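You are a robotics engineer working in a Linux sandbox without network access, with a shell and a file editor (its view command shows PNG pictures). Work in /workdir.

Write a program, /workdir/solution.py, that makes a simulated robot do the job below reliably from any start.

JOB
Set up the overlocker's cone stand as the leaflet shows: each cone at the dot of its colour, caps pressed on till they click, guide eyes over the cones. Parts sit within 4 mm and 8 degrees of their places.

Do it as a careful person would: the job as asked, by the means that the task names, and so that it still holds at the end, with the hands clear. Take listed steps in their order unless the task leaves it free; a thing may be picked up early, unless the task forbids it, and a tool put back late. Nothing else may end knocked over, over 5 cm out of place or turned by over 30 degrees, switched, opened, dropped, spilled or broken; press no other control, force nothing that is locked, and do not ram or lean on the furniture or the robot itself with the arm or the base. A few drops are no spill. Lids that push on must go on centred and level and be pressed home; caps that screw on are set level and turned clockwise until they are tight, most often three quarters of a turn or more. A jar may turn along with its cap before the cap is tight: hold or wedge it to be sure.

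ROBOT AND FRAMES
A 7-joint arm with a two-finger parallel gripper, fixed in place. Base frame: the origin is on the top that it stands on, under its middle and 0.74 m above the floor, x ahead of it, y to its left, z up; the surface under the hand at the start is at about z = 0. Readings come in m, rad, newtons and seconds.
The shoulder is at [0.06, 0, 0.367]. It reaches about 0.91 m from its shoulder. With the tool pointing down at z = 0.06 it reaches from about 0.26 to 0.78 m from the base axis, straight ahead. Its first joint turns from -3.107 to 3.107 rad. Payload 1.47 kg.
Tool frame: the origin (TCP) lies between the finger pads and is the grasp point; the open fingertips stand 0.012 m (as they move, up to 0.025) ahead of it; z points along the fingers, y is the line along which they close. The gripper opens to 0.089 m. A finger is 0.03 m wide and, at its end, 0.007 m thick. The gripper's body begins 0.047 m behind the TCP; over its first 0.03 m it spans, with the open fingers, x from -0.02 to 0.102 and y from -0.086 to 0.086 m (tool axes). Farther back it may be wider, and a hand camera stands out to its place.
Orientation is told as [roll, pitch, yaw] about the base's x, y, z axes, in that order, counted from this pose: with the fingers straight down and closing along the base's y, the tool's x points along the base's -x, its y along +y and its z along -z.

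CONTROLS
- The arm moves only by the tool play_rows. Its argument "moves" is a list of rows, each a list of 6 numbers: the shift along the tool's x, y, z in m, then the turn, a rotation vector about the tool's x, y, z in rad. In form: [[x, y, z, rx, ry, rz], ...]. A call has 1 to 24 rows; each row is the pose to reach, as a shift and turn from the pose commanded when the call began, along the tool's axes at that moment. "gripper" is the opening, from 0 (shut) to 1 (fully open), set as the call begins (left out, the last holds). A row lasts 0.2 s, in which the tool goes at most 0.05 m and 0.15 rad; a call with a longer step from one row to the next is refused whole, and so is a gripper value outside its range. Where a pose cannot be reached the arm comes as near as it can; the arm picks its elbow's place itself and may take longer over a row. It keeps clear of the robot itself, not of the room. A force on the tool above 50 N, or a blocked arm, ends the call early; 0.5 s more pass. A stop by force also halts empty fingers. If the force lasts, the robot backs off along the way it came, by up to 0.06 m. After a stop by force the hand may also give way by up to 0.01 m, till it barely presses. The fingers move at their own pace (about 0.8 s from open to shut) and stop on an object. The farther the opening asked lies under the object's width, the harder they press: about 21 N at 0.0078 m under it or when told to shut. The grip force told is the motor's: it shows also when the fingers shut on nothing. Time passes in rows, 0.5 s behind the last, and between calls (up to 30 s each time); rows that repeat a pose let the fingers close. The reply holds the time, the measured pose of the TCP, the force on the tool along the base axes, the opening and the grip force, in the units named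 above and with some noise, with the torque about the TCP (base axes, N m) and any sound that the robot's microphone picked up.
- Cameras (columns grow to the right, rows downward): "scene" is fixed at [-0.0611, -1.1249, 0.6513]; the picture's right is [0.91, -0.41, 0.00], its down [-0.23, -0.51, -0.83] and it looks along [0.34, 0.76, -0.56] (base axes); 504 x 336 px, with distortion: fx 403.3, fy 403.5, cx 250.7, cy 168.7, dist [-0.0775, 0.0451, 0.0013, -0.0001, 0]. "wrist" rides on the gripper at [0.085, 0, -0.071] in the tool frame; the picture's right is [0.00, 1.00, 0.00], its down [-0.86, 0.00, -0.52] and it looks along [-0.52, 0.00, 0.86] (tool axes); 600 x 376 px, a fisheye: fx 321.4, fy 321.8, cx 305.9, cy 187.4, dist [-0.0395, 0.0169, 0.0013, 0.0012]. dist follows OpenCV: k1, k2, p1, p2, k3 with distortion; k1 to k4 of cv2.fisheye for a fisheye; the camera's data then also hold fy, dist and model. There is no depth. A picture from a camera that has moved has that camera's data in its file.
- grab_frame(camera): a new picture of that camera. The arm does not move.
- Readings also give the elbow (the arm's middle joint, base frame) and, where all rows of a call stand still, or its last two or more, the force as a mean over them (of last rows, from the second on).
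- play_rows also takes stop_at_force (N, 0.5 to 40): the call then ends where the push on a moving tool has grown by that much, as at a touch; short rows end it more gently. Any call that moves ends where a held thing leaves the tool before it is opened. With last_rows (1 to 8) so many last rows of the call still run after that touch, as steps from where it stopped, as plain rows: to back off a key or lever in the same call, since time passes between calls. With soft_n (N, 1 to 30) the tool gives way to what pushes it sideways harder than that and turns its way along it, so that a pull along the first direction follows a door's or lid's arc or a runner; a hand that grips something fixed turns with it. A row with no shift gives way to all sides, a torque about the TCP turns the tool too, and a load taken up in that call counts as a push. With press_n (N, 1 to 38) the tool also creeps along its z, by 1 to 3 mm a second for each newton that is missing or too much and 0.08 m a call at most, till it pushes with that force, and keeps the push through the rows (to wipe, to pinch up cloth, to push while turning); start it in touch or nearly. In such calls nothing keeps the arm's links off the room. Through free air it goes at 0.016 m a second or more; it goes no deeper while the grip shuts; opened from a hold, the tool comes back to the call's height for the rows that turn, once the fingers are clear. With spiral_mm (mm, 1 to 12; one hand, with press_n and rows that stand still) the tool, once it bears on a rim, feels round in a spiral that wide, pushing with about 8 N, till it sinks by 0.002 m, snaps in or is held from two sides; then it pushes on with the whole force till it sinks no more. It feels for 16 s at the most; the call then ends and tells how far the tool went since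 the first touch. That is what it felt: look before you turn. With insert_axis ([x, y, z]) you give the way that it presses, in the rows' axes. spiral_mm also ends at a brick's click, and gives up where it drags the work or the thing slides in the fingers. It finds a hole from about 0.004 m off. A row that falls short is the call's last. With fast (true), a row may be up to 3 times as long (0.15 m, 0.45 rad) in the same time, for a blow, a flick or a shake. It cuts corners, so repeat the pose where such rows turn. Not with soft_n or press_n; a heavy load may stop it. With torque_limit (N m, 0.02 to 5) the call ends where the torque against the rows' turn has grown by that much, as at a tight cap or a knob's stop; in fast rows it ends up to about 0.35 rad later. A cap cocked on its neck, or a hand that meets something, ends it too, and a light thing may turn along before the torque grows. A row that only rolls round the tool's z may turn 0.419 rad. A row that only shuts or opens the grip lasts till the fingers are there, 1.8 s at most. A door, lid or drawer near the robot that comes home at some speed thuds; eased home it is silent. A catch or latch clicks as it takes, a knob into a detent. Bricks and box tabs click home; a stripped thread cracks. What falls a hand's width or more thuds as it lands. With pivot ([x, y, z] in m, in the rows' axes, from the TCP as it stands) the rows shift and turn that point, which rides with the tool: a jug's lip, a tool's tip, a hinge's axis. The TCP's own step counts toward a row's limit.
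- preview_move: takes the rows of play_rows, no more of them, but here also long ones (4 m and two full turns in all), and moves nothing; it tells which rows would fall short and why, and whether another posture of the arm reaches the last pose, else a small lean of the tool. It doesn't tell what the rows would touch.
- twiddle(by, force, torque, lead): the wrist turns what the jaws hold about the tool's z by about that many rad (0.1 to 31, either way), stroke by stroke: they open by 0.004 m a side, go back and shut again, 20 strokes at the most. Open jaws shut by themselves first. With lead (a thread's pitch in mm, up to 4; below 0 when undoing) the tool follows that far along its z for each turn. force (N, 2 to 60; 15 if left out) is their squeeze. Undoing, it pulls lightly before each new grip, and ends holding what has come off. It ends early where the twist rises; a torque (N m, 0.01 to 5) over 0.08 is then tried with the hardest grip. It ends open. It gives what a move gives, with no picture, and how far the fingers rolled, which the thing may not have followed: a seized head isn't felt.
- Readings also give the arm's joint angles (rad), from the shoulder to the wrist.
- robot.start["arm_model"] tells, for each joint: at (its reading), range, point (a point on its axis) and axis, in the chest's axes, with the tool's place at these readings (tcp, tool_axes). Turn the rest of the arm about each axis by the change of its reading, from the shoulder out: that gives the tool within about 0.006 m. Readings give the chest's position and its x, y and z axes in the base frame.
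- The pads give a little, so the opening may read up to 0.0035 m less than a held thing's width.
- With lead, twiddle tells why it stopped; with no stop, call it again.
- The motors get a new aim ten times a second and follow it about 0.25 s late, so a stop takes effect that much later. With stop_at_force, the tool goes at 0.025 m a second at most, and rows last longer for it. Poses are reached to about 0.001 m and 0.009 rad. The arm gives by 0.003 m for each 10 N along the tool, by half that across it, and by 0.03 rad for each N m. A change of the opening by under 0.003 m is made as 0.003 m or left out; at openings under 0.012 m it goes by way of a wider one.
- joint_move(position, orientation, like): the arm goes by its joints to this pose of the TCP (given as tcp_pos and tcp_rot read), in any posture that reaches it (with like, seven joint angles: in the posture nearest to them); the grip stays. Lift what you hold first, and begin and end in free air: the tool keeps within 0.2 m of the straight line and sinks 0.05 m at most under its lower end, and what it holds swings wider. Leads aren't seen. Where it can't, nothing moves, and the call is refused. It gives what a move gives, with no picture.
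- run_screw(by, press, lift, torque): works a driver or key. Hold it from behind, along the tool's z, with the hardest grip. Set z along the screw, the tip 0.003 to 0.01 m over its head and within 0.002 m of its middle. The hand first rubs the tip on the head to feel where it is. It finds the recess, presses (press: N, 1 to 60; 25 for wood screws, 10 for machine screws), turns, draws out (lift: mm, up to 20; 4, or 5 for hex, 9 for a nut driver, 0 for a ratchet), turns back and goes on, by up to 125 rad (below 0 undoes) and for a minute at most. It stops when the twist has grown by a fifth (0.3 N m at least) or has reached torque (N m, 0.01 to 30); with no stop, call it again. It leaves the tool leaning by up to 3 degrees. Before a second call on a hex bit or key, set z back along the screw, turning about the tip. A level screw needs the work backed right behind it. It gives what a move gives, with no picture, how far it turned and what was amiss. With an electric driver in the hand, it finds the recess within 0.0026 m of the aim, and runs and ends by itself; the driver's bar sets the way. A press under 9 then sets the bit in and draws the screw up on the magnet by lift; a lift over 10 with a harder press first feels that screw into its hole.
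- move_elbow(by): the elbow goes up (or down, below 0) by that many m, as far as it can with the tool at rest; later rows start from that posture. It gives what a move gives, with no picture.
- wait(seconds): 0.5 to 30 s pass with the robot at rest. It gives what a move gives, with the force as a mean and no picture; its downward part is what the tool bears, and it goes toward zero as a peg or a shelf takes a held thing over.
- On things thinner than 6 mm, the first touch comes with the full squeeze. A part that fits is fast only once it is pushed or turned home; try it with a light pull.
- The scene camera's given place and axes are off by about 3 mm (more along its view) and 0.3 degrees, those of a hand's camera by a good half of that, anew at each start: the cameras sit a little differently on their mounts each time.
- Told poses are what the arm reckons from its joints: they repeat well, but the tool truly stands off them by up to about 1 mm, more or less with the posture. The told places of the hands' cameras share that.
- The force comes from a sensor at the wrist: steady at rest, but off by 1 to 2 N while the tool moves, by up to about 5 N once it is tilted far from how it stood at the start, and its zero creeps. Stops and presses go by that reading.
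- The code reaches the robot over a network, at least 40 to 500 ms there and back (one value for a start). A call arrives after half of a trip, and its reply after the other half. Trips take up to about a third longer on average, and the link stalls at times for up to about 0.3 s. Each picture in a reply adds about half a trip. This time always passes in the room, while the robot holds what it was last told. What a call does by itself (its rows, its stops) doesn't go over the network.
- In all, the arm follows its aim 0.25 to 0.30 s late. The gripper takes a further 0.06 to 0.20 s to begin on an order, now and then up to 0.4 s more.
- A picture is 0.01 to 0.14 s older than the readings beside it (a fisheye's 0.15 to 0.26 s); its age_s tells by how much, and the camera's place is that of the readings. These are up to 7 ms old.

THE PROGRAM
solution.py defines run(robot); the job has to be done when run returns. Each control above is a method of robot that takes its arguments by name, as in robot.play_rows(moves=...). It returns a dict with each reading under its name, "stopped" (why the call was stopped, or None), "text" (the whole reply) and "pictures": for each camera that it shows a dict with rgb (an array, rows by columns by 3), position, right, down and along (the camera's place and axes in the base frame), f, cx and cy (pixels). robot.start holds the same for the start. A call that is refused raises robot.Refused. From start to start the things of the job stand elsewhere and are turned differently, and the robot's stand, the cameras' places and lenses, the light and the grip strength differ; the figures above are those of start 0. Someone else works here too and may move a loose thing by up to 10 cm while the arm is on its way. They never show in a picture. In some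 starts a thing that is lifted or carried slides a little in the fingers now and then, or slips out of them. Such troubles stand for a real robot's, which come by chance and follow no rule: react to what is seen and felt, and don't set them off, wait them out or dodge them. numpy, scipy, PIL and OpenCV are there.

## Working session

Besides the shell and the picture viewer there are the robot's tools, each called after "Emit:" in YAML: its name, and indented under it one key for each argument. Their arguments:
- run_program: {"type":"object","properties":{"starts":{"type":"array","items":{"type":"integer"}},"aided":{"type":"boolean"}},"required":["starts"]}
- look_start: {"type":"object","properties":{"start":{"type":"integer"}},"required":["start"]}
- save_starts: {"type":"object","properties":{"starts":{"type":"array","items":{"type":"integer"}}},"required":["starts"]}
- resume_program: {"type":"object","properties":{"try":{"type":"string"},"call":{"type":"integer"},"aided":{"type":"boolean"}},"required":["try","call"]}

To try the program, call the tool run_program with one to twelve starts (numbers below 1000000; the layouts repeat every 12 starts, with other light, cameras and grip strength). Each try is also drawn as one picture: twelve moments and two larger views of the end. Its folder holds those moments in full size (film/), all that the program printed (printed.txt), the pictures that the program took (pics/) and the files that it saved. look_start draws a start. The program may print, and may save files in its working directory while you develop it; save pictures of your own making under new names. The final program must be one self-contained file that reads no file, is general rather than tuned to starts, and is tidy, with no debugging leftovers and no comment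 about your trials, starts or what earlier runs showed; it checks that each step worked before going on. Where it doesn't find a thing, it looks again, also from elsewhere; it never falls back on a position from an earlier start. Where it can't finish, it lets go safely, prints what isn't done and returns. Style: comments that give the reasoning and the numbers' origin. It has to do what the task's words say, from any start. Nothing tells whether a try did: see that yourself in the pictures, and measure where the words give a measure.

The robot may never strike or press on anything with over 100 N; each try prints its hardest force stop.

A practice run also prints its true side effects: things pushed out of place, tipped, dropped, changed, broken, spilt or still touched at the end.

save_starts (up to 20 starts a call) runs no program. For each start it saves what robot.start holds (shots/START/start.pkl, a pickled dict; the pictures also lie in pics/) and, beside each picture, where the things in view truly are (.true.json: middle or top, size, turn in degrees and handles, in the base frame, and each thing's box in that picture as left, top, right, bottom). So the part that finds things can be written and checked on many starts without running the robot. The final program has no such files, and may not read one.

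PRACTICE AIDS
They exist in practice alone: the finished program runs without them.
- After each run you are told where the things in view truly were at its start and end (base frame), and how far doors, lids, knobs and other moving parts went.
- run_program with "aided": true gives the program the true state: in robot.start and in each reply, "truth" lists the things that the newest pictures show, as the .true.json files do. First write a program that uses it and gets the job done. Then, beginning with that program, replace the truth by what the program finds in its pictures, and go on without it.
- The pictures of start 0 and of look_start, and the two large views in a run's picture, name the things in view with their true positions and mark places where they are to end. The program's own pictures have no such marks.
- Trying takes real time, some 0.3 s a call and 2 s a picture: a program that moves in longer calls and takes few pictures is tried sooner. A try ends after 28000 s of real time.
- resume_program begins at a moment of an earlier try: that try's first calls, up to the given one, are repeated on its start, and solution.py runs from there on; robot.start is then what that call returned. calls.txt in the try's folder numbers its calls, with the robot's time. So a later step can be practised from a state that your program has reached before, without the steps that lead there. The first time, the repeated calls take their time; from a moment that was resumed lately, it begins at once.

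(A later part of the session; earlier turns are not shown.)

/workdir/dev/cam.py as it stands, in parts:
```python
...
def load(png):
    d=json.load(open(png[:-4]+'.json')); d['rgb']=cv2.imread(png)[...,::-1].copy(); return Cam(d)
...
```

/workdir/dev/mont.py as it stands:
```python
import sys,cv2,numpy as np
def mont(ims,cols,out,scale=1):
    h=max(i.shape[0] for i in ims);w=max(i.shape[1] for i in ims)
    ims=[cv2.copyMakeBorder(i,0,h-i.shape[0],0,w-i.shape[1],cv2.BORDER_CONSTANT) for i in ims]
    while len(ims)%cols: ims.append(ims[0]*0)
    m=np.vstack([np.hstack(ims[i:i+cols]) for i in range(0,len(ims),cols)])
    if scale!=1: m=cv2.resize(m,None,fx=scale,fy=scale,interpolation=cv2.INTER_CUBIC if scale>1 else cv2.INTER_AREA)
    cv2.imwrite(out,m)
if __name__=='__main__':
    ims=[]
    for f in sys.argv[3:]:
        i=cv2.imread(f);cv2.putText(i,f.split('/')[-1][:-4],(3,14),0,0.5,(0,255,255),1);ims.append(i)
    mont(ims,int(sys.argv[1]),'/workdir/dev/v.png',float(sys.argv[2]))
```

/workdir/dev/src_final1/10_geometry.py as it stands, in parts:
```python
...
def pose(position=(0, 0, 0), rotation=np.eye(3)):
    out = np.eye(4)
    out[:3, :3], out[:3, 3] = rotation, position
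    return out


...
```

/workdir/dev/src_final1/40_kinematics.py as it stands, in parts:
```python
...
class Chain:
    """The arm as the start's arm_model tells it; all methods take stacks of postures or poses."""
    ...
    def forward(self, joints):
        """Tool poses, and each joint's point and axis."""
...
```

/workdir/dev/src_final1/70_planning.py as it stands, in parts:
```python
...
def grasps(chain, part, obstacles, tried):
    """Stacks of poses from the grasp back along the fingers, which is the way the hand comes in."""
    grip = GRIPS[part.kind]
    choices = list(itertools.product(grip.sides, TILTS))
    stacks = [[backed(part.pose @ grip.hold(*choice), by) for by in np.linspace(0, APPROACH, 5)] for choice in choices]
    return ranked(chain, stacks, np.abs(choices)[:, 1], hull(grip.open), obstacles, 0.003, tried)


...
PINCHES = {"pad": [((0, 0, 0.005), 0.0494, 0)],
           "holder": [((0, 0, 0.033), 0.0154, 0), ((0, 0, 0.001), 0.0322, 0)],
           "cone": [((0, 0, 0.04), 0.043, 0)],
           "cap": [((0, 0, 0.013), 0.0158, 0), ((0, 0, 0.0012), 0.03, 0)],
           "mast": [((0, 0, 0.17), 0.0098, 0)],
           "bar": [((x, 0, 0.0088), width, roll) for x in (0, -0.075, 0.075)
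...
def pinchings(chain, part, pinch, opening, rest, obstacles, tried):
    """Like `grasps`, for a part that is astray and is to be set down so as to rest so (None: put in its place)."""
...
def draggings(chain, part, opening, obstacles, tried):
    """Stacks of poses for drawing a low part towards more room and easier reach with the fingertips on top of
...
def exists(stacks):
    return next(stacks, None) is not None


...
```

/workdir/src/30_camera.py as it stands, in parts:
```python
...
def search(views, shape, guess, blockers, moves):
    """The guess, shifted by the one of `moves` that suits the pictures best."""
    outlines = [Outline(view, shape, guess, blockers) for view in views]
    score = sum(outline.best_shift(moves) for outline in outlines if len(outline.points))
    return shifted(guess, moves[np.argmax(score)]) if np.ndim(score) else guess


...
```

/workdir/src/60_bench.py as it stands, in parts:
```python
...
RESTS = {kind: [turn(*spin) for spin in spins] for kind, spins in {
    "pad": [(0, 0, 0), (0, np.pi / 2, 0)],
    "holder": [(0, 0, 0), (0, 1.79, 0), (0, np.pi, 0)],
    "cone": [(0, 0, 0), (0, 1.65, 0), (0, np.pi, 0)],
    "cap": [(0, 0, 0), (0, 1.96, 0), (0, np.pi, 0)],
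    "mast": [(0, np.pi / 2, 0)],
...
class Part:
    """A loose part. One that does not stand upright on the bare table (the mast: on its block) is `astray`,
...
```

Emit:
run_program:
  starts: [100,101,102,103,104,105,106,107,108,109,110,111]

```text
start 100: the program ran to its end; ended at 690 s after 434 calls; force stops 0; side effects: none; picture: runs/034_start100/film.png
truly, at the start (base frame, m): felt pad middle [0.282, -0.131, 0.004], turned -91.0 degrees; cone holder middle [0.182, -0.158, 0.019], turned -54.0 degrees; thread cone middle [0.412, -0.531, 0.038], turned -93.0 degrees; felt pad middle [0.323, -0.554, 0.004], turned -102.0 degrees; cone holder middle [0.157, -0.525, 0.019], turned -72.0 degrees; thread cone middle [0.494, -0.628, 0.038], turned -80.0 degrees; felt pad middle [0.274, -0.039, 0.004], turned -119.0 degrees; cone holder middle [0.163, -0.035, 0.019], turned -98.0 degrees; thread cone middle [0.398, -0.153, 0.038], turned -87.0 degrees; felt pad middle [0.275, -0.692, 0.004], turned -68.0 degrees; cone holder middle [0.162, -0.59, 0.019], turned -73.0 degrees; thread cone middle [0.43, -0.05, 0.038], turned -68.0 degrees; mast middle [0.112, -0.742, 0.106], turned -94.0 degrees; thread guide bar middle [0.184, -0.356, 0.009], turned -95.0 degrees; cone cap middle [0.183, 0.077, 0.01], turned -81.0 degrees; cone cap middle [0.362, -0.07, 0.01], turned -106.0 degrees
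truly, at the end (base frame, m): thread cone middle [0.3, -0.243, 0.06], turned -78.0 degrees; thread cone middle [0.299, -0.315, 0.06], turned -94.0 degrees; felt pad middle [0.299, -0.458, 0.018], turned -120.0 degrees; thread cone middle [0.299, -0.387, 0.06], turned -117.0 degrees; thread cone middle [0.299, -0.459, 0.06], turned -114.0 degrees; mast middle [0.341, -0.35, 0.114], turned -90.0 degrees; thread guide bar middle [0.321, -0.35, 0.209], turned -90.0 degrees; cone cap middle [0.299, -0.458, 0.109], turned -171.0 degrees; cone cap middle [0.299, -0.242, 0.109], turned -136.0 degrees; cone cap middle [0.299, -0.386, 0.109], turned -153.0 degrees; cone cap middle [0.299, -0.314, 0.109], turned -157.0 degrees; stand base middle [0.304, -0.35, 0.058], turned -90.0 degrees; leaflet middle [0.576, -0.331, 0.133], turned -85.0 degrees
The cone stand is set up.

start 101: the program ran to its end; ended at 963 s after 537 calls; force stops 0; side effects: none; picture: runs/034_start101/film.png
truly, at the start (base frame, m): felt pad middle [0.59, 0.292, 0.004], turned -145.0 degrees; cone holder middle [0.515, 0.345, 0.019], turned -121.0 degrees; thread cone middle [0.341, -0.093, 0.038], turned -136.0 degrees; felt pad middle [0.25, 0.035, 0.004], turned -142.0 degrees; cone holder middle [0.224, 0.166, 0.019], turned -123.0 degrees; thread cone middle [0.295, -0.158, 0.038], turned -165.0 degrees; felt pad middle [0.638, 0.391, 0.004], turned -134.0 degrees; cone holder middle [0.492, 0.46, 0.019], turned -159.0 degrees; thread cone middle [0.695, 0.17, 0.038], turned -106.0 degrees; felt pad middle [0.232, -0.048, 0.004], turned -130.0 degrees; cone holder middle [0.157, -0.064, 0.019], turned -126.0 degrees; thread cone middle [0.749, 0.257, 0.038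], turned -118.0 degrees; mast middle [0.224, -0.211, 0.106], turned -149.0 degrees; thread guide bar middle [0.374, 0.258, 0.009], turned -132.0 degrees; cone cap middle [0.583, 0.467, 0.01], turned -153.0 degrees; cone cap middle [0.74, 0.464, 0.01], turned -122.0 degrees
truly, at the end (base frame, m): thread cone middle [0.535, 0.184, 0.06], turned -106.0 degrees; thread cone middle [0.485, 0.132, 0.06], turned -120.0 degrees; felt pad middle [0.383, 0.03, 0.018], turned -133.0 degrees; thread cone middle [0.433, 0.082, 0.06], turned -107.0 degrees; thread cone middle [0.382, 0.031, 0.06], turned -44.0 degrees; mast middle [0.488, 0.077, 0.114], turned -45.0 degrees; thread guide bar middle [0.474, 0.091, 0.209], turned -135.0 degrees; cone cap middle [0.433, 0.081, 0.109], turned 178.0 degrees; cone cap middle [0.382, 0.03, 0.109], turned -77.0 degrees; cone cap middle [0.484, 0.132, 0.109], turned -66.0 degrees; cone cap middle [0.535, 0.183, 0.109], turned -133.0 degrees; stand base middle [0.462, 0.103, 0.058], turned -135.0 degrees; leaflet middle [0.617, -0.133, 0.133], turned -142.0 degrees
holder on pin 3: the fingers did not shut on the part
cap on pin 2: the part slipped out
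The cone stand is set up.

start 102: the program ran to its end; ended at 877 s after 493 calls; force stops 0; side effects: none; picture: runs/034_start102/film.png
truly, at the start (base frame, m): felt pad middle [0.364, -0.073, 0.004], turned -37.0 degrees; cone holder middle [0.253, -0.066, 0.019], turned -16.0 degrees; thread cone middle [0.734, -0.203, 0.038], turned -64.0 degrees; felt pad middle [0.647, -0.287, 0.004], turned -72.0 degrees; cone holder middle [0.565, -0.387, 0.019], turned -48.0 degrees; thread cone middle [0.824, -0.29, 0.038], turned -78.0 degrees; felt pad middle [0.386, 0.079, 0.004], turned -34.0 degrees; cone holder middle [0.28, 0.016, 0.019], turned -45.0 degrees; thread cone middle [0.486, 0.104, 0.038], turned -45.0 degrees; felt pad middle [0.734, -0.313, 0.004], turned -46.0 degrees; cone holder middle [0.679, -0.356, 0.019], turned -26.0 degrees; thread cone middle [0.435, 0.227, 0.038], turned -10.0 degrees; mast middle [0.716, -0.493, 0.106], turned -80.0 degrees; thread guide bar middle [0.462, -0.253, 0.009], turned -37.0 degrees; cone cap middle [0.16, -0.08, 0.01], turned -54.0 degrees; cone cap middle [0.205, 0.118, 0.01], turned -67.0 degrees
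truly, at the end (base frame, m): felt pad middle [0.45, -0.032, 0.018], turned -73.0 degrees; thread cone middle [0.451, -0.032, 0.06], turned -49.0 degrees; felt pad middle [0.554, -0.133, 0.018], turned -62.0 degrees; thread cone middle [0.502, -0.082, 0.06], turned -17.0 degrees; felt pad middle [0.502, -0.083, 0.018], turned -46.0 degrees; thread cone middle [0.554, -0.132, 0.06], turned -74.0 degrees; felt pad middle [0.606, -0.183, 0.018], turned -82.0 degrees; thread cone middle [0.606, -0.182, 0.06], turned -54.0 degrees; mast middle [0.557, -0.078, 0.114], turned -44.0 degrees; thread guide bar middle [0.543, -0.092, 0.209], turned -44.0 degrees; cone cap middle [0.502, -0.083, 0.109], turned -38.0 degrees; cone cap middle [0.554, -0.133, 0.109], turned -126.0 degrees; cone cap middle [0.605, -0.183, 0.109], turned -80.0 degrees; cone cap middle [0.45, -0.033, 0.109], turned -78.0 degrees; stand base middle [0.531, -0.104, 0.058], turned -44.0 degrees; leaflet middle [0.785, 0.03, 0.133], turned -54.0 degrees
pad on pin 4: the fingers did not shut on the part
cap on pin 4: the part slipped out
The cone stand is set up.

start 103: the program ran to its end; ended at 745 s after 424 calls; force stops 0; side effects: none; picture: runs/034_start103/film.png
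truly, at the start (base frame, m): felt pad middle [0.321, -0.033, 0.004], turned -26.0 degrees; cone holder middle [0.249, -0.064, 0.019], turned -75.0 degrees; thread cone middle [0.73, -0.192, 0.038], turned -63.0 degrees; felt pad middle [0.656, -0.26, 0.004], turned -50.0 degrees; cone holder middle [0.544, -0.331, 0.019], turned -16.0 degrees; thread cone middle [0.819, -0.287, 0.038], turned -68.0 degrees; felt pad middle [0.328, 0.082, 0.004], turned -25.0 degrees; cone holder middle [0.25, 0.047, 0.019], turned -66.0 degrees; thread cone middle [0.423, 0.11, 0.038], turned -51.0 degrees; felt pad middle [0.767, -0.362, 0.004], turned -18.0 degrees; cone holder middle [0.628, -0.349, 0.019], turned -73.0 degrees; thread cone middle [0.408, 0.202, 0.038], turned -45.0 degrees; mast middle [0.728, -0.454, 0.106], turned -81.0 degrees; thread guide bar middle [0.442, -0.192, 0.009], turned -50.0 degrees; cone cap middle [0.208, -0.008, 0.01], turned -47.0 degrees; cone cap middle [0.356, 0.162, 0.01], turned -55.0 degrees
truly, at the end (base frame, m): felt pad middle [0.454, -0.03, 0.018], turned -27.0 degrees; thread cone middle [0.454, -0.031, 0.06], turned -48.0 degrees; felt pad middle [0.505, -0.081, 0.018], turned -61.0 degrees; thread cone middle [0.504, -0.081, 0.06], turned -9.0 degrees; felt pad middle [0.606, -0.183, 0.018], turned -20.0 degrees; thread cone middle [0.556, -0.131, 0.06], turned -81.0 degrees; felt pad middle [0.555, -0.132, 0.018], turned -25.0 degrees; thread cone middle [0.607, -0.183, 0.06], turned -92.0 degrees; mast middle [0.559, -0.077, 0.114], turned -135.0 degrees; thread guide bar middle [0.545, -0.091, 0.209], turned -45.0 degrees; cone cap middle [0.504, -0.081, 0.109], turned -62.0 degrees; cone cap middle [0.453, -0.03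, 0.109], turned -84.0 degrees; cone cap middle [0.606, -0.183, 0.109], turned -119.0 degrees; cone cap middle [0.555, -0.132, 0.109], turned -106.0 degrees; stand base middle [0.533, -0.103, 0.058], turned -45.0 degrees; leaflet middle [0.748, 0.03, 0.133], turned -50.0 degrees
The cone stand is set up.

start 104: the program ran to its end; ended at 1214 s after 607 calls; force stops 0; side effects: none; picture: runs/034_start104/film.png
truly, at the start (base frame, m): felt pad middle [0.323, 0.004, 0.004], turned -66.0 degrees; cone holder middle [0.344, -0.079, 0.019], turned -19.0 degrees; thread cone middle [0.737, -0.191, 0.038], turned -33.0 degrees; felt pad middle [0.689, -0.271, 0.004], turned -57.0 degrees; cone holder middle [0.627, -0.353, 0.019], turned -49.0 degrees; thread cone middle [0.784, -0.261, 0.038], turned -39.0 degrees; felt pad middle [0.338, 0.129, 0.004], turned -62.0 degrees; cone holder middle [0.229, 0.021, 0.019], turned -11.0 degrees; thread cone middle [0.426, 0.089, 0.038], turned -36.0 degrees; felt pad middle [0.707, -0.373, 0.004], turned -40.0 degrees; cone holder middle [0.552, -0.42, 0.019], turned -41.0 degrees; thread cone middle [0.457, 0.184, 0.038], turned -26.0 degrees; mast middle [0.765, -0.464, 0.106], turned -34.0 degrees; thread guide bar middle [0.46, -0.252, 0.009], turned -69.0 degrees; cone cap middle [0.206, -0.065, 0.01], turned -35.0 degrees; cone cap middle [0.207, 0.098, 0.01], turned -28.0 degrees
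truly, at the end (base frame, m): felt pad middle [0.454, -0.03, 0.018], turned -58.0 degrees; thread cone middle [0.453, -0.031, 0.06], turned -145.0 degrees; felt pad middle [0.505, -0.082, 0.018], turned -70.0 degrees; thread cone middle [0.504, -0.082, 0.06], turned 0.0 degrees; felt pad middle [0.606, -0.183, 0.018], turned -96.0 degrees; thread cone middle [0.556, -0.133, 0.06], turned -67.0 degrees; felt pad middle [0.555, -0.132, 0.018], turned -21.0 degrees; thread cone middle [0.606, -0.184, 0.06], turned -71.0 degrees; mast middle [0.559, -0.077, 0.114], turned -45.0 degrees; thread guide bar middle [0.545, -0.092, 0.209], turned -45.0 degrees; cone cap middle [0.453, -0.03, 0.109], turned -5.0 degrees; cone cap middle [0.555, -0.132, 0.109], turned -73.0 degrees; cone cap middle [0.504, -0.081, 0.109], turned -72.0 degrees; cone cap middle [0.606, -0.183, 0.109], turned -93.0 degrees; stand base middle [0.533, -0.103, 0.058], turned -45.0 degrees; leaflet middle [0.733, 0.072, 0.133], turned -55.0 degrees
cone on pin 1: the part did not come up with the hand
cone on pin 2: the part did not come up with the hand
cone on pin 2: the part did not come up with the hand
The cone stand is set up.

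start 105: the program ran to its end; ended at 789 s after 487 calls; force stops 0; side effects: none; picture: runs/034_start105/film.png
truly, at the start (base frame, m): felt pad middle [0.658, -0.138, 0.004], turned 173.0 degrees; cone holder middle [0.573, -0.004, 0.019], turned -174.0 degrees; thread cone middle [0.243, -0.386, 0.038], turned -174.0 degrees; felt pad middle [0.231, -0.186, 0.004], turned -152.0 degrees; cone holder middle [0.222, -0.088, 0.019], turned -172.0 degrees; thread cone middle [0.166, -0.276, 0.038], turned 178.0 degrees; felt pad middle [0.756, -0.162, 0.004], turned -165.0 degrees; cone holder middle [0.643, -0.066, 0.019], turned -149.0 degrees; thread cone middle [0.679, -0.274, 0.038], turned 176.0 degrees; felt pad middle [0.14, -0.185, 0.004], turned 161.0 degrees; cone holder middle [0.151, -0.072, 0.019], turned 172.0 degrees; thread cone middle [0.788, -0.259, 0.038], turned 176.0 degrees; mast middle [-0.005, -0.21, 0.106], turned -173.0 degrees; thread guide bar middle [0.393, -0.041, 0.009], turned -168.0 degrees; cone cap middle [0.733, -0.061, 0.01], turned -141.0 degrees; cone cap middle [0.825, -0.03, 0.01], turned 166.0 degrees
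truly, at the end (base frame, m): thread cone middle [0.558, -0.2, 0.06], turned 171.0 degrees; thread cone middle [0.486, -0.2, 0.06], turned -136.0 degrees; felt pad middle [0.342, -0.2, 0.018], turned -115.0 degrees; thread cone middle [0.414, -0.2, 0.06], turned 176.0 degrees; thread cone middle [0.343, -0.199, 0.06], turned -139.0 degrees; mast middle [0.45, -0.241, 0.114], turned -90.0 degrees; thread guide bar middle [0.45, -0.221, 0.209], turned 180.0 degrees; cone cap middle [0.558, -0.199, 0.109], turned -157.0 degrees; cone cap middle [0.342, -0.199, 0.109], turned -163.0 degrees; cone cap middle [0.414, -0.199, 0.109], turned -159.0 degrees; cone cap middle [0.486, -0.199, 0.109], turned 169.0 degrees; leaflet middle [0.51, -0.451, 0.133], turned -178.0 degrees; stand base middle [0.45, -0.204, 0.058], turned -180.0 degrees
cap on pin 3: the part could not be brought to its place
The cone stand is set up.

start 106: the program ran to its end; ended at 745 s after 465 calls; force stops 0; side effects: none; picture: runs/034_start106/film.png
truly, at the start (base frame, m): felt pad middle [0.554, 0.369, 0.004], turned -136.0 degrees; cone holder middle [0.489, 0.44, 0.019], turned -161.0 degrees; thread cone middle [0.384, -0.039, 0.038], turned -114.0 degrees; felt pad middle [0.297, 0.051, 0.004], turned -133.0 degrees; cone holder middle [0.247, 0.118, 0.019], turned -112.0 degrees; thread cone middle [0.311, -0.093, 0.038], turned -159.0 degrees; felt pad middle [0.648, 0.382, 0.004], turned -118.0 degrees; cone holder middle [0.606, 0.436, 0.019], turned -163.0 degrees; thread cone middle [0.672, 0.27, 0.038], turned -123.0 degrees; felt pad middle [0.243, -0.046, 0.004], turned -140.0 degrees; cone holder middle [0.16, -0.001, 0.019], turned -137.0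 degrees; thread cone middle [0.73, 0.335, 0.038], turned -139.0 degrees; mast middle [0.232, -0.145, 0.106], turned -132.0 degrees; thread guide bar middle [0.347, 0.259, 0.009], turned -117.0 degrees; cone cap middle [0.51, 0.547, 0.01], turned -107.0 degrees; cone cap middle [0.619, 0.567, 0.01], turned -114.0 degrees
truly, at the end (base frame, m): felt pad middle [0.535, 0.254, 0.018], turned -173.0 degrees; thread cone middle [0.536, 0.253, 0.06], turned -99.0 degrees; thread cone middle [0.484, 0.202, 0.06], turned -114.0 degrees; felt pad middle [0.382, 0.101, 0.018], turned -119.0 degrees; thread cone middle [0.434, 0.151, 0.06], turned -138.0 degrees; thread cone middle [0.382, 0.101, 0.06], turned -79.0 degrees; mast middle [0.488, 0.148, 0.114], turned -45.0 degrees; thread guide bar middle [0.474, 0.162, 0.209], turned -135.0 degrees; cone cap middle [0.484, 0.203, 0.109], turned -121.0 degrees; cone cap middle [0.383, 0.101, 0.109], turned -69.0 degrees; cone cap middle [0.535, 0.254, 0.109], turned -162.0 degrees; cone cap middle [0.433, 0.152, 0.109], turned -101.0 degrees; leaflet middle [0.668, 0.053, 0.133], turned -137.0 degrees; stand base middle [0.462, 0.174, 0.058], turned -135.0 degrees
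pad on pin 1: the fingers did not shut on the part
The cone stand is set up.

start 107: the program ran to its end; ended at 802 s after 469 calls; force stops 0; side effects: none; picture: runs/034_start107/film.png
truly, at the start (base frame, m): felt pad middle [0.355, -0.129, 0.004], turned -63.0 degrees; cone holder middle [0.21, -0.123, 0.019], turned -80.0 degrees; thread cone middle [0.439, -0.451, 0.038], turned -57.0 degrees; felt pad middle [0.194, -0.553, 0.004], turned -104.0 degrees; cone holder middle [0.121, -0.57, 0.019], turned -118.0 degrees; thread cone middle [0.426, -0.583, 0.038], turned -95.0 degrees; felt pad middle [0.353, -0.011, 0.004], turned -99.0 degrees; cone holder middle [0.134, -0.169, 0.019], turned -83.0 degrees; thread cone middle [0.474, -0.131, 0.038], turned -56.0 degrees; felt pad middle [0.284, -0.619, 0.004], turned -59.0 degrees; cone holder middle [0.161, -0.64, 0.019], turned -87.0 degrees; thread cone middle [0.477, -0.041, 0.038], turned -112.0 degrees; mast middle [0.215, -0.736, 0.106], turned -88.0 degrees; thread guide bar middle [0.151, -0.344, 0.009], turned -64.0 degrees; cone cap middle [0.217, -0.032, 0.01], turned -125.0 degrees; cone cap middle [0.16, 0.001, 0.01], turned -114.0 degrees
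truly, at the end (base frame, m): felt pad middle [0.299, -0.242, 0.018], turned -69.0 degrees; thread cone middle [0.298, -0.243, 0.06], turned -57.0 degrees; thread cone middle [0.298, -0.314, 0.06], turned -95.0 degrees; thread cone middle [0.297, -0.387, 0.06], turned -101.0 degrees; thread cone middle [0.298, -0.459, 0.06], turned -173.0 degrees; mast middle [0.34, -0.35, 0.114], turned -90.0 degrees; thread guide bar middle [0.32, -0.35, 0.209], turned -90.0 degrees; cone cap middle [0.299, -0.242, 0.109], turned -155.0 degrees; cone cap middle [0.298, -0.386, 0.109], turned -175.0 degrees; cone cap middle [0.298, -0.458, 0.109], turned 145.0 degrees; cone cap middle [0.299, -0.314, 0.109], turned -120.0 degrees; stand base middle [0.303, -0.35, 0.058], turned -90.0 degrees; leaflet middle [0.602, -0.427, 0.133], turned -94.0 degrees; mast rest middle [0.215, -0.736, 0.015], turned -87.0 degrees
pad on pin 4: the hand did not get down to the part
The cone stand is set up.

start 108: the program ran to its end; ended at 947 s after 544 calls; force stops 0; side effects: none; picture: runs/034_start108/film.png
truly, at the start (base frame, m): felt pad middle [0.31, -0.124, 0.004], turned -84.0 degrees; cone holder middle [0.196, -0.13, 0.019], turned -74.0 degrees; thread cone middle [0.434, -0.571, 0.038], turned -67.0 degrees; felt pad middle [0.256, -0.56, 0.004], turned -80.0 degrees; cone holder middle [0.189, -0.51, 0.019], turned -78.0 degrees; thread cone middle [0.423, -0.684, 0.038], turned -102.0 degrees; felt pad middle [0.253, -0.017, 0.004], turned -67.0 degrees; cone holder middle [0.121, -0.15, 0.019], turned -77.0 degrees; thread cone middle [0.444, -0.154, 0.038], turned -120.0 degrees; felt pad middle [0.296, -0.681, 0.004], turned -91.0 degrees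; cone holder middle [0.12, -0.607, 0.019], turned -57.0 degrees; thread cone middle [0.457, -0.027, 0.038], turned -72.0 degrees; mast middle [0.172, -0.709, 0.106], turned -91.0 degrees; thread guide bar middle [0.126, -0.343, 0.009], turned -113.0 degrees; cone cap middle [0.177, -0.034, 0.01], turned -94.0 degrees; cone cap middle [0.17, 0.045, 0.01], turned -64.0 degrees
truly, at the end (base frame, m): felt pad middle [0.299, -0.242, 0.018], turned -108.0 degrees; thread cone middle [0.3, -0.242, 0.06], turned -53.0 degrees; felt pad middle [0.299, -0.314, 0.018], turned -44.0 degrees; thread cone middle [0.3, -0.314, 0.06], turned -117.0 degrees; felt pad middle [0.299, -0.458, 0.018], turned -114.0 degrees; thread cone middle [0.3, -0.386, 0.06], turned -162.0 degrees; felt pad middle [0.299, -0.386, 0.018], turned -65.0 degrees; thread cone middle [0.299, -0.459, 0.06], turned -133.0 degrees; mast middle [0.341, -0.35, 0.114], turned -90.0 degrees; thread guide bar middle [0.321, -0.35, 0.209], turned -90.0 degrees; cone cap middle [0.299, -0.314, 0.109], turned -124.0 degrees; cone cap middle [0.299, -0.458, 0.109], turned -139.0 degrees; cone cap middle [0.299, -0.386, 0.109], turned -137.0 degrees; cone cap middle [0.299, -0.242, 0.109], turned -108.0 degrees; stand base middle [0.304, -0.35, 0.058], turned -90.0 degrees; leaflet middle [0.609, -0.418, 0.133], turned -88.0 degrees
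pad on pin 1: the fingers did not shut on the part
holder on pin 1: the part did not come up with the hand
cone on pin 3: the part did not come up with the hand
The cone stand is set up.

start 109: the program ran to its end; ended at 874 s after 461 calls; force stops 0; side effects: none; picture: runs/034_start109/film.png
truly, at the start (base frame, m): felt pad middle [0.545, 0.243, 0.004], turned -151.0 degrees; cone holder middle [0.517, 0.313, 0.019], turned -115.0 degrees; thread cone middle [0.398, -0.208, 0.038], turned -151.0 degrees; felt pad middle [0.31, -0.089, 0.004], turned -133.0 degrees; cone holder middle [0.255, -0.038, 0.019], turned -168.0 degrees; thread cone middle [0.303, -0.255, 0.038], turned -145.0 degrees; felt pad middle [0.681, 0.271, 0.004], turned -160.0 degrees; cone holder middle [0.631, 0.326, 0.019], turned -164.0 degrees; thread cone middle [0.667, 0.146, 0.038], turned -120.0 degrees; felt pad middle [0.341, -0.162, 0.004], turned -134.0 degrees; cone holder middle [0.206, -0.105, 0.019], turned -166.0 degrees; thread cone middle [0.736, 0.194, 0.038], turned -150.0 degrees; mast middle [0.181, -0.222, 0.106], turned -140.0 degrees; thread guide bar middle [0.337, 0.134, 0.009], turned -143.0 degrees; cone cap middle [0.603, 0.451, 0.01], turned -136.0 degrees; cone cap middle [0.675, 0.381, 0.01], turned -126.0 degrees
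truly, at the end (base frame, m): felt pad middle [0.536, 0.112, 0.018], turned -175.0 degrees; thread cone middle [0.536, 0.112, 0.06], turned -106.0 degrees; thread cone middle [0.485, 0.061, 0.06], turned -85.0 degrees; felt pad middle [0.383, -0.04, 0.018], turned -162.0 degrees; thread cone middle [0.435, 0.011, 0.06], turned -139.0 degrees; thread cone middle [0.383, -0.04, 0.06], turned -166.0 degrees; mast middle [0.181, -0.222, 0.106], turned -140.0 degrees; thread guide bar middle [0.337, 0.134, 0.009], turned -143.0 degrees; cone cap middle [0.434, 0.011, 0.109], turned -151.0 degrees; cone cap middle [0.484, 0.062, 0.109], turned -141.0 degrees; cone cap middle [0.535, 0.113, 0.109], turned -178.0 degrees; cone cap middle [0.906, 0.187, 0.01], turned -140.0 degrees; leaflet middle [0.693, -0.117, 0.133], turned -141.0 degrees; stand base middle [0.463, 0.033, 0.058], turned -135.0 degrees
cap on pin 2: the fingers did not shut on the part
cap on pin 4: no cap is to be seen where the hand can take it
cap on pin 4: no cap is to be seen where the hand can take it
cap on pin 4: no cap is to be seen where the hand can take it
cap on pin 4: no cap is to be seen where the hand can take it
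cap on pin 4: no cap is to be seen where the hand can take it
cap on pin 4: no cap is to be seen where the hand can take it
cap on pin 4: no cap is to be seen where the hand can take it
Giving up: cap on pin 4 failed 7 times
Not done: cap on pin 4, mast, bar

start 110: the program ran to its end; ended at 802 s after 453 calls; force stops 0; side effects: none; picture: runs/034_start110/film.png
truly, at the start (base frame, m): felt pad middle [0.385, 0.02, 0.004], turned -45.0 degrees; cone holder middle [0.284, -0.051, 0.019], turned -25.0 degrees; thread cone middle [0.749, -0.214, 0.038], turned -37.0 degrees; felt pad middle [0.542, -0.269, 0.004], turned -82.0 degrees; cone holder middle [0.651, -0.323, 0.019], turned -51.0 degrees; thread cone middle [0.807, -0.293, 0.038], turned -22.0 degrees; felt pad middle [0.327, 0.117, 0.004], turned -70.0 degrees; cone holder middle [0.215, -0.027, 0.019], turned -63.0 degrees; thread cone middle [0.441, 0.082, 0.038], turned -51.0 degrees; felt pad middle [0.704, -0.286, 0.004], turned -57.0 degrees; cone holder middle [0.629, -0.391, 0.019], turned -80.0 degrees; thread cone middle [0.417, 0.213, 0.038], turned -57.0 degrees; mast middle [0.692, -0.502, 0.106], turned -55.0 degrees; thread guide bar middle [0.381, -0.181, 0.009], turned -19.0 degrees; cone cap middle [0.188, 0.079, 0.01], turned -37.0 degrees; cone cap middle [0.21, 0.2, 0.01], turned -34.0 degrees
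truly, at the end (base frame, m): thread cone middle [0.454, -0.03, 0.06], turned -22.0 degrees; thread cone middle [0.505, -0.08, 0.06], turned -67.0 degrees; thread cone middle [0.555, -0.132, 0.06], turned -81.0 degrees; thread cone middle [0.607, -0.183, 0.06], turned -117.0 degrees; mast middle [0.559, -0.077, 0.114], turned -45.0 degrees; thread guide bar middle [0.545, -0.091, 0.209], turned -45.0 degrees; cone cap middle [0.504, -0.081, 0.109], turned -82.0 degrees; cone cap middle [0.606, -0.183, 0.109], turned -79.0 degrees; cone cap middle [0.453, -0.03, 0.109], turned -53.0 degrees; cone cap middle [0.555, -0.132, 0.109], turned -91.0 degrees; stand base middle [0.533, -0.103, 0.058], turned -45.0 degrees; leaflet middle [0.683, 0.102, 0.133], turned -43.0 degrees
holder on pin 2: a part is not where it was
The cone stand is set up.

start 111: the program ran to its end; ended at 852 s after 428 calls; force stops 0; side effects: none; picture: runs/034_start111/film.png
truly, at the start (base frame, m): felt pad middle [0.314, -0.14, 0.004], turned -93.0 degrees; cone holder middle [0.071, -0.204, 0.019], turned -127.0 degrees; thread cone middle [0.365, -0.569, 0.038], turned -118.0 degrees; felt pad middle [0.268, -0.579, 0.004], turned -84.0 degrees; cone holder middle [0.142, -0.591, 0.019], turned -112.0 degrees; thread cone middle [0.431, -0.672, 0.038], turned -89.0 degrees; felt pad middle [0.266, -0.034, 0.004], turned -107.0 degrees; cone holder middle [0.159, -0.057, 0.019], turned -79.0 degrees; thread cone middle [0.418, -0.237, 0.038], turned -80.0 degrees; felt pad middle [0.343, -0.648, 0.004], turned -90.0 degrees; cone holder middle [0.067, -0.519, 0.019], turned -57.0 degrees; thread cone middle [0.42, -0.143, 0.038], turned -94.0 degrees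; mast middle [0.288, -0.757, 0.106], turned -84.0 degrees; thread guide bar middle [0.201, -0.409, 0.009], turned -89.0 degrees; cone cap middle [0.179, 0.082, 0.01], turned -76.0 degrees; cone cap middle [0.151, 0.0, 0.01], turned -105.0 degrees
truly, at the end (base frame, m): felt pad middle [0.299, -0.242, 0.018], turned -116.0 degrees; thread cone middle [0.299, -0.243, 0.06], turned -103.0 degrees; thread cone middle [0.299, -0.314, 0.06], turned -105.0 degrees; felt pad middle [0.299, -0.458, 0.018], turned -144.0 degrees; thread cone middle [0.299, -0.387, 0.06], turned -111.0 degrees; thread cone middle [0.299, -0.459, 0.06], turned -138.0 degrees; mast middle [0.341, -0.35, 0.114], turned -90.0 degrees; thread guide bar middle [0.32, -0.35, 0.209], turned -90.0 degrees; cone cap middle [0.299, -0.458, 0.109], turned -165.0 degrees; cone cap middle [0.299, -0.314, 0.109], turned -165.0 degrees; cone cap middle [0.299, -0.386, 0.109], turned 155.0 degrees; cone cap middle [0.299, -0.242, 0.109], turned -106.0 degrees; stand base middle [0.304, -0.35, 0.058], turned -90.0 degrees; leaflet middle [0.578, -0.388, 0.133], turned -93.0 degrees
The cone stand is set up.
```

```bash
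cd /workdir && grep "^== fetch cap" runs/030_start85/log.txt runs/027_start73/log.txt | cut -c1-130; ls runs/034_start109; ls runs/034_start109/pics | wc -l; sed -n 1,3p runs/034_start109/calls.txt | cut -c1-200
```

```text
runs/030_start85/log.txt:== fetch cap [ 0.7349  0.32   -0.    ] [ 0.4422  0.7419  0.032   0.0814 -0.2     0.    ] 
runs/030_start85/log.txt:== fetch cap [ 0.8249  0.1773 -0.    ] [ 0.2276  0.7809  0.0336  0.0342 -0.5    -0.    ] 
runs/030_start85/log.txt:== fetch cap [ 0.6753  0.3798 -0.    ] [ 0.5532  0.7181  0.032  -0.0296 -0.2     0.    ] 
runs/030_start85/log.txt:== fetch cap [ 0.6031  0.4494 -0.    ] [ 0.6912  0.7049  0.0295  0.0942 -0.      0.    ] 
runs/030_start85/log.txt:== fetch cap [ 0.6022  0.2751 -0.    ] [ 0.4695  0.608   0.0295  0.0541 -0.     -0.    ] 
runs/027_start73/log.txt:== fetch cap [ 0.735   0.3214 -0.    ] [ 0.4438  0.7426  0.032   0.0798 -0.2     0.    ] 
runs/027_start73/log.txt:== fetch cap [ 0.8254  0.1782 -0.    ] [ 0.2286  0.7816  0.0336  0.0332 -0.5    -0.    ] 
runs/027_start73/log.txt:== fetch cap [ 0.6754  0.3812 -0.    ] [ 0.5548  0.7189  0.032  -0.0312 -0.2     0.    ] 
runs/027_start73/log.txt:== fetch cap [ 0.6034  0.4511 -0.    ] [ 0.6922  0.7013  0.032   0.0932 -0.2     0.    ] 
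calls.txt
film
film.png
pics
printed.txt
solution.py
144
1 0.9 s play_rows
2 5.2 s play_rows
3 6.8 s play_rows
```

View /workdir/runs/034_start109/film.png

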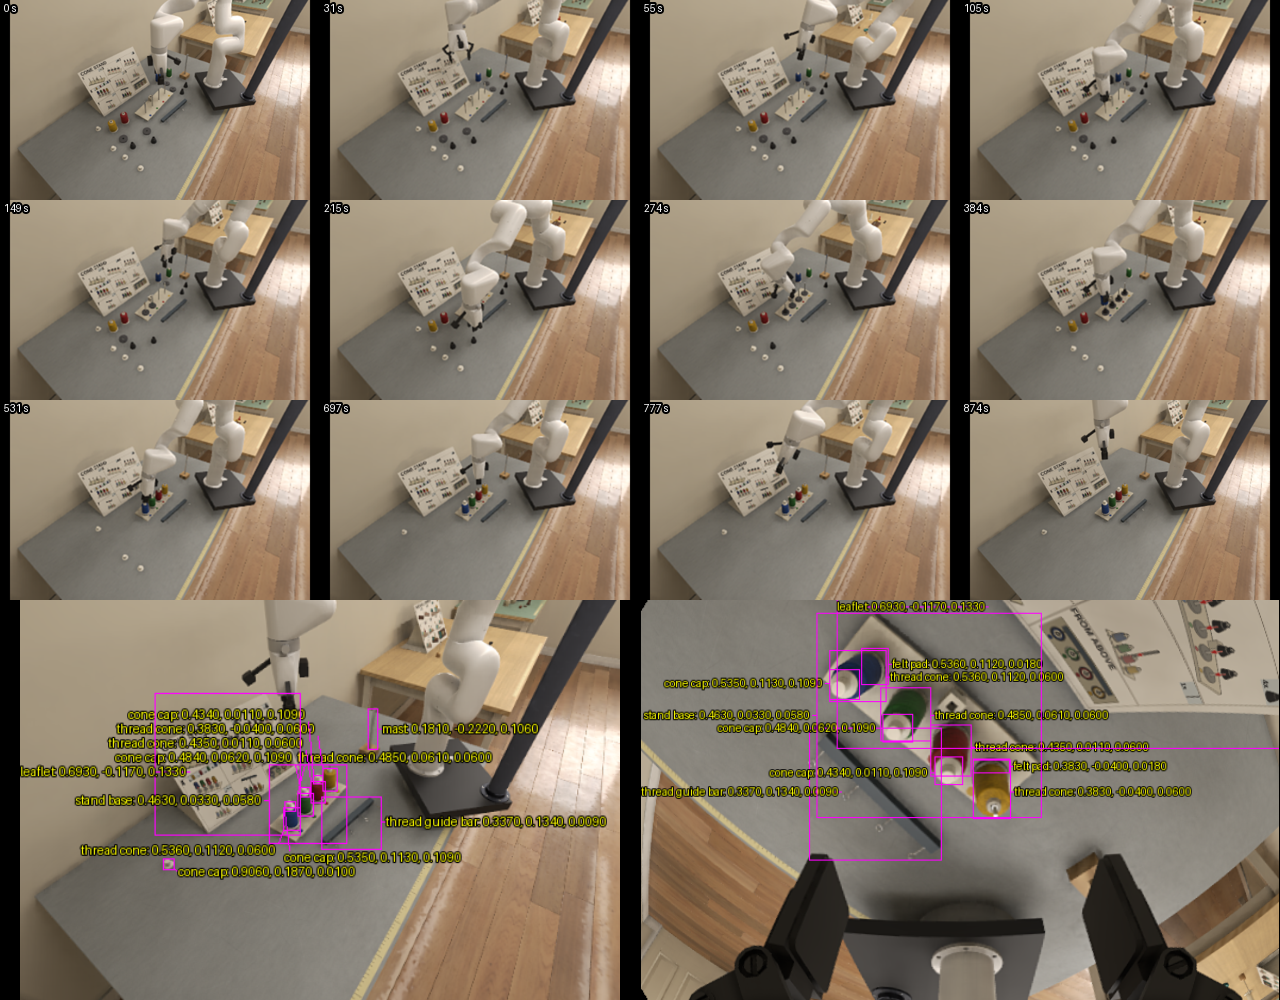

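```bash
cd /workdir/dev && cat > /tmp/reach.py <<'E'
import sys; sys.path.insert(0,'/workdir/dev')
from lib import *
start=pickle.load(open(glob.glob('/workdir/shots/*/start.pkl')[0],'rb'))
chain=Chain(start)
# absolute reach
q=np.zeros((1,7)); best=0
rng=np.random.default_rng(0)
Q=np.zeros((20000,7)); Q[:,1]=1.5; Q[:,3]=rng.uniform(0.2,0.6,20000); Q[:,5]=rng.uniform(-1,1,20000)
T=chain.forward(Q)[0]
for off in ((0,0,0),(0,0,0.025),(0.015,0,0.025),(-0.015,0,0.025)):
    d=np.linalg.norm((T@np.r_[off,1])[:,:3]-[0.06,0,0.367],axis=1); print(off,d.max().round(4),Q[d.argmax()].round(2))
def limit(f):
    lo,hi=0.7,0.95
    for _ in range(7):
        m=(lo+hi)/2
        if f(m): lo=m
        else: hi=m
    return round(lo,3)
for kind in ('pad','holder','cone','cap','mast'):
    P=lambda r:Part(kind,pose((0.06+r,0,0.006*(kind=='mast'))))
    g=limit(lambda r:exists(grasps(chain,P(r),[],[])))
    pin=[limit(lambda r:exists(pinchings(chain,P(r),p,p[1]+0.006,RESTS[kind][0],[],[]))) for p in PINCHES[kind]]
    d=limit(lambda r:exists(draggings(chain,P(r),0.026*(kind=='cone'),[],[])))
    print(kind,'grasp',g,'pinch',pin,'drag',d)
E
python3 /tmp/reach.py; grep -h "^== fetch" ../runs/030_*/log.txt | sed -E 's/\[ */[/g' | python3 -c "
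import sys,re,numpy as np,collections
o=collections.defaultdict(list)
for l in sys.stdin:
    k=l.split()[2]; p=[float(x) for x in re.search(r'\[(.*?)\]',l)[1].split()]; o[k].append(np.hypot(p[0]-0.06,p[1]))
for k,v in o.items(): print(k,np.round(sorted(v)[-10:],3))"
```

```text
(0, 0, 0) 0.9072 [0.   1.5  0.   0.4  0.   0.08 0.  ]
(0, 0, 0.025) 0.9312 [0.   1.5  0.   0.4  0.   0.05 0.  ]
(0.015, 0, 0.025) 0.9356 [0.  1.5 0.  0.4 0.  0.1 0. ]
(-0.015, 0, 0.025) 0.9275 [ 0.   1.5  0.   0.4  0.  -0.   0. ]
pad grasp 0.846 pinch [0.79] drag 0.848
holder grasp 0.86 pinch [0.862, 0.7] drag 0.858
cone grasp 0.856 pinch [0.862] drag 0.868
cap grasp 0.85 pinch [0.85, 0.7] drag 0.852
mast grasp 0.893 pinch [0.907] drag 0.891
pad [0.697 0.699 0.701 0.704 0.706 0.714 0.719 0.724 0.743 0.794]
holder [0.631 0.635 0.648 0.657 0.658 0.666 0.673 0.69  0.699 0.713]
cone [0.735 0.736 0.749 0.763 0.768 0.772 0.773 0.802 0.811 0.817]
cap [0.759 0.765 0.777 0.785 0.796 0.814 0.816 0.823 0.824 0.826]
mast [0.266 0.268 0.385 0.688 0.716 0.754 0.79  0.807 0.808 0.821]
bar [0.342 0.354 0.36  0.366 0.393 0.409 0.412 0.436 0.439 0.475]
```

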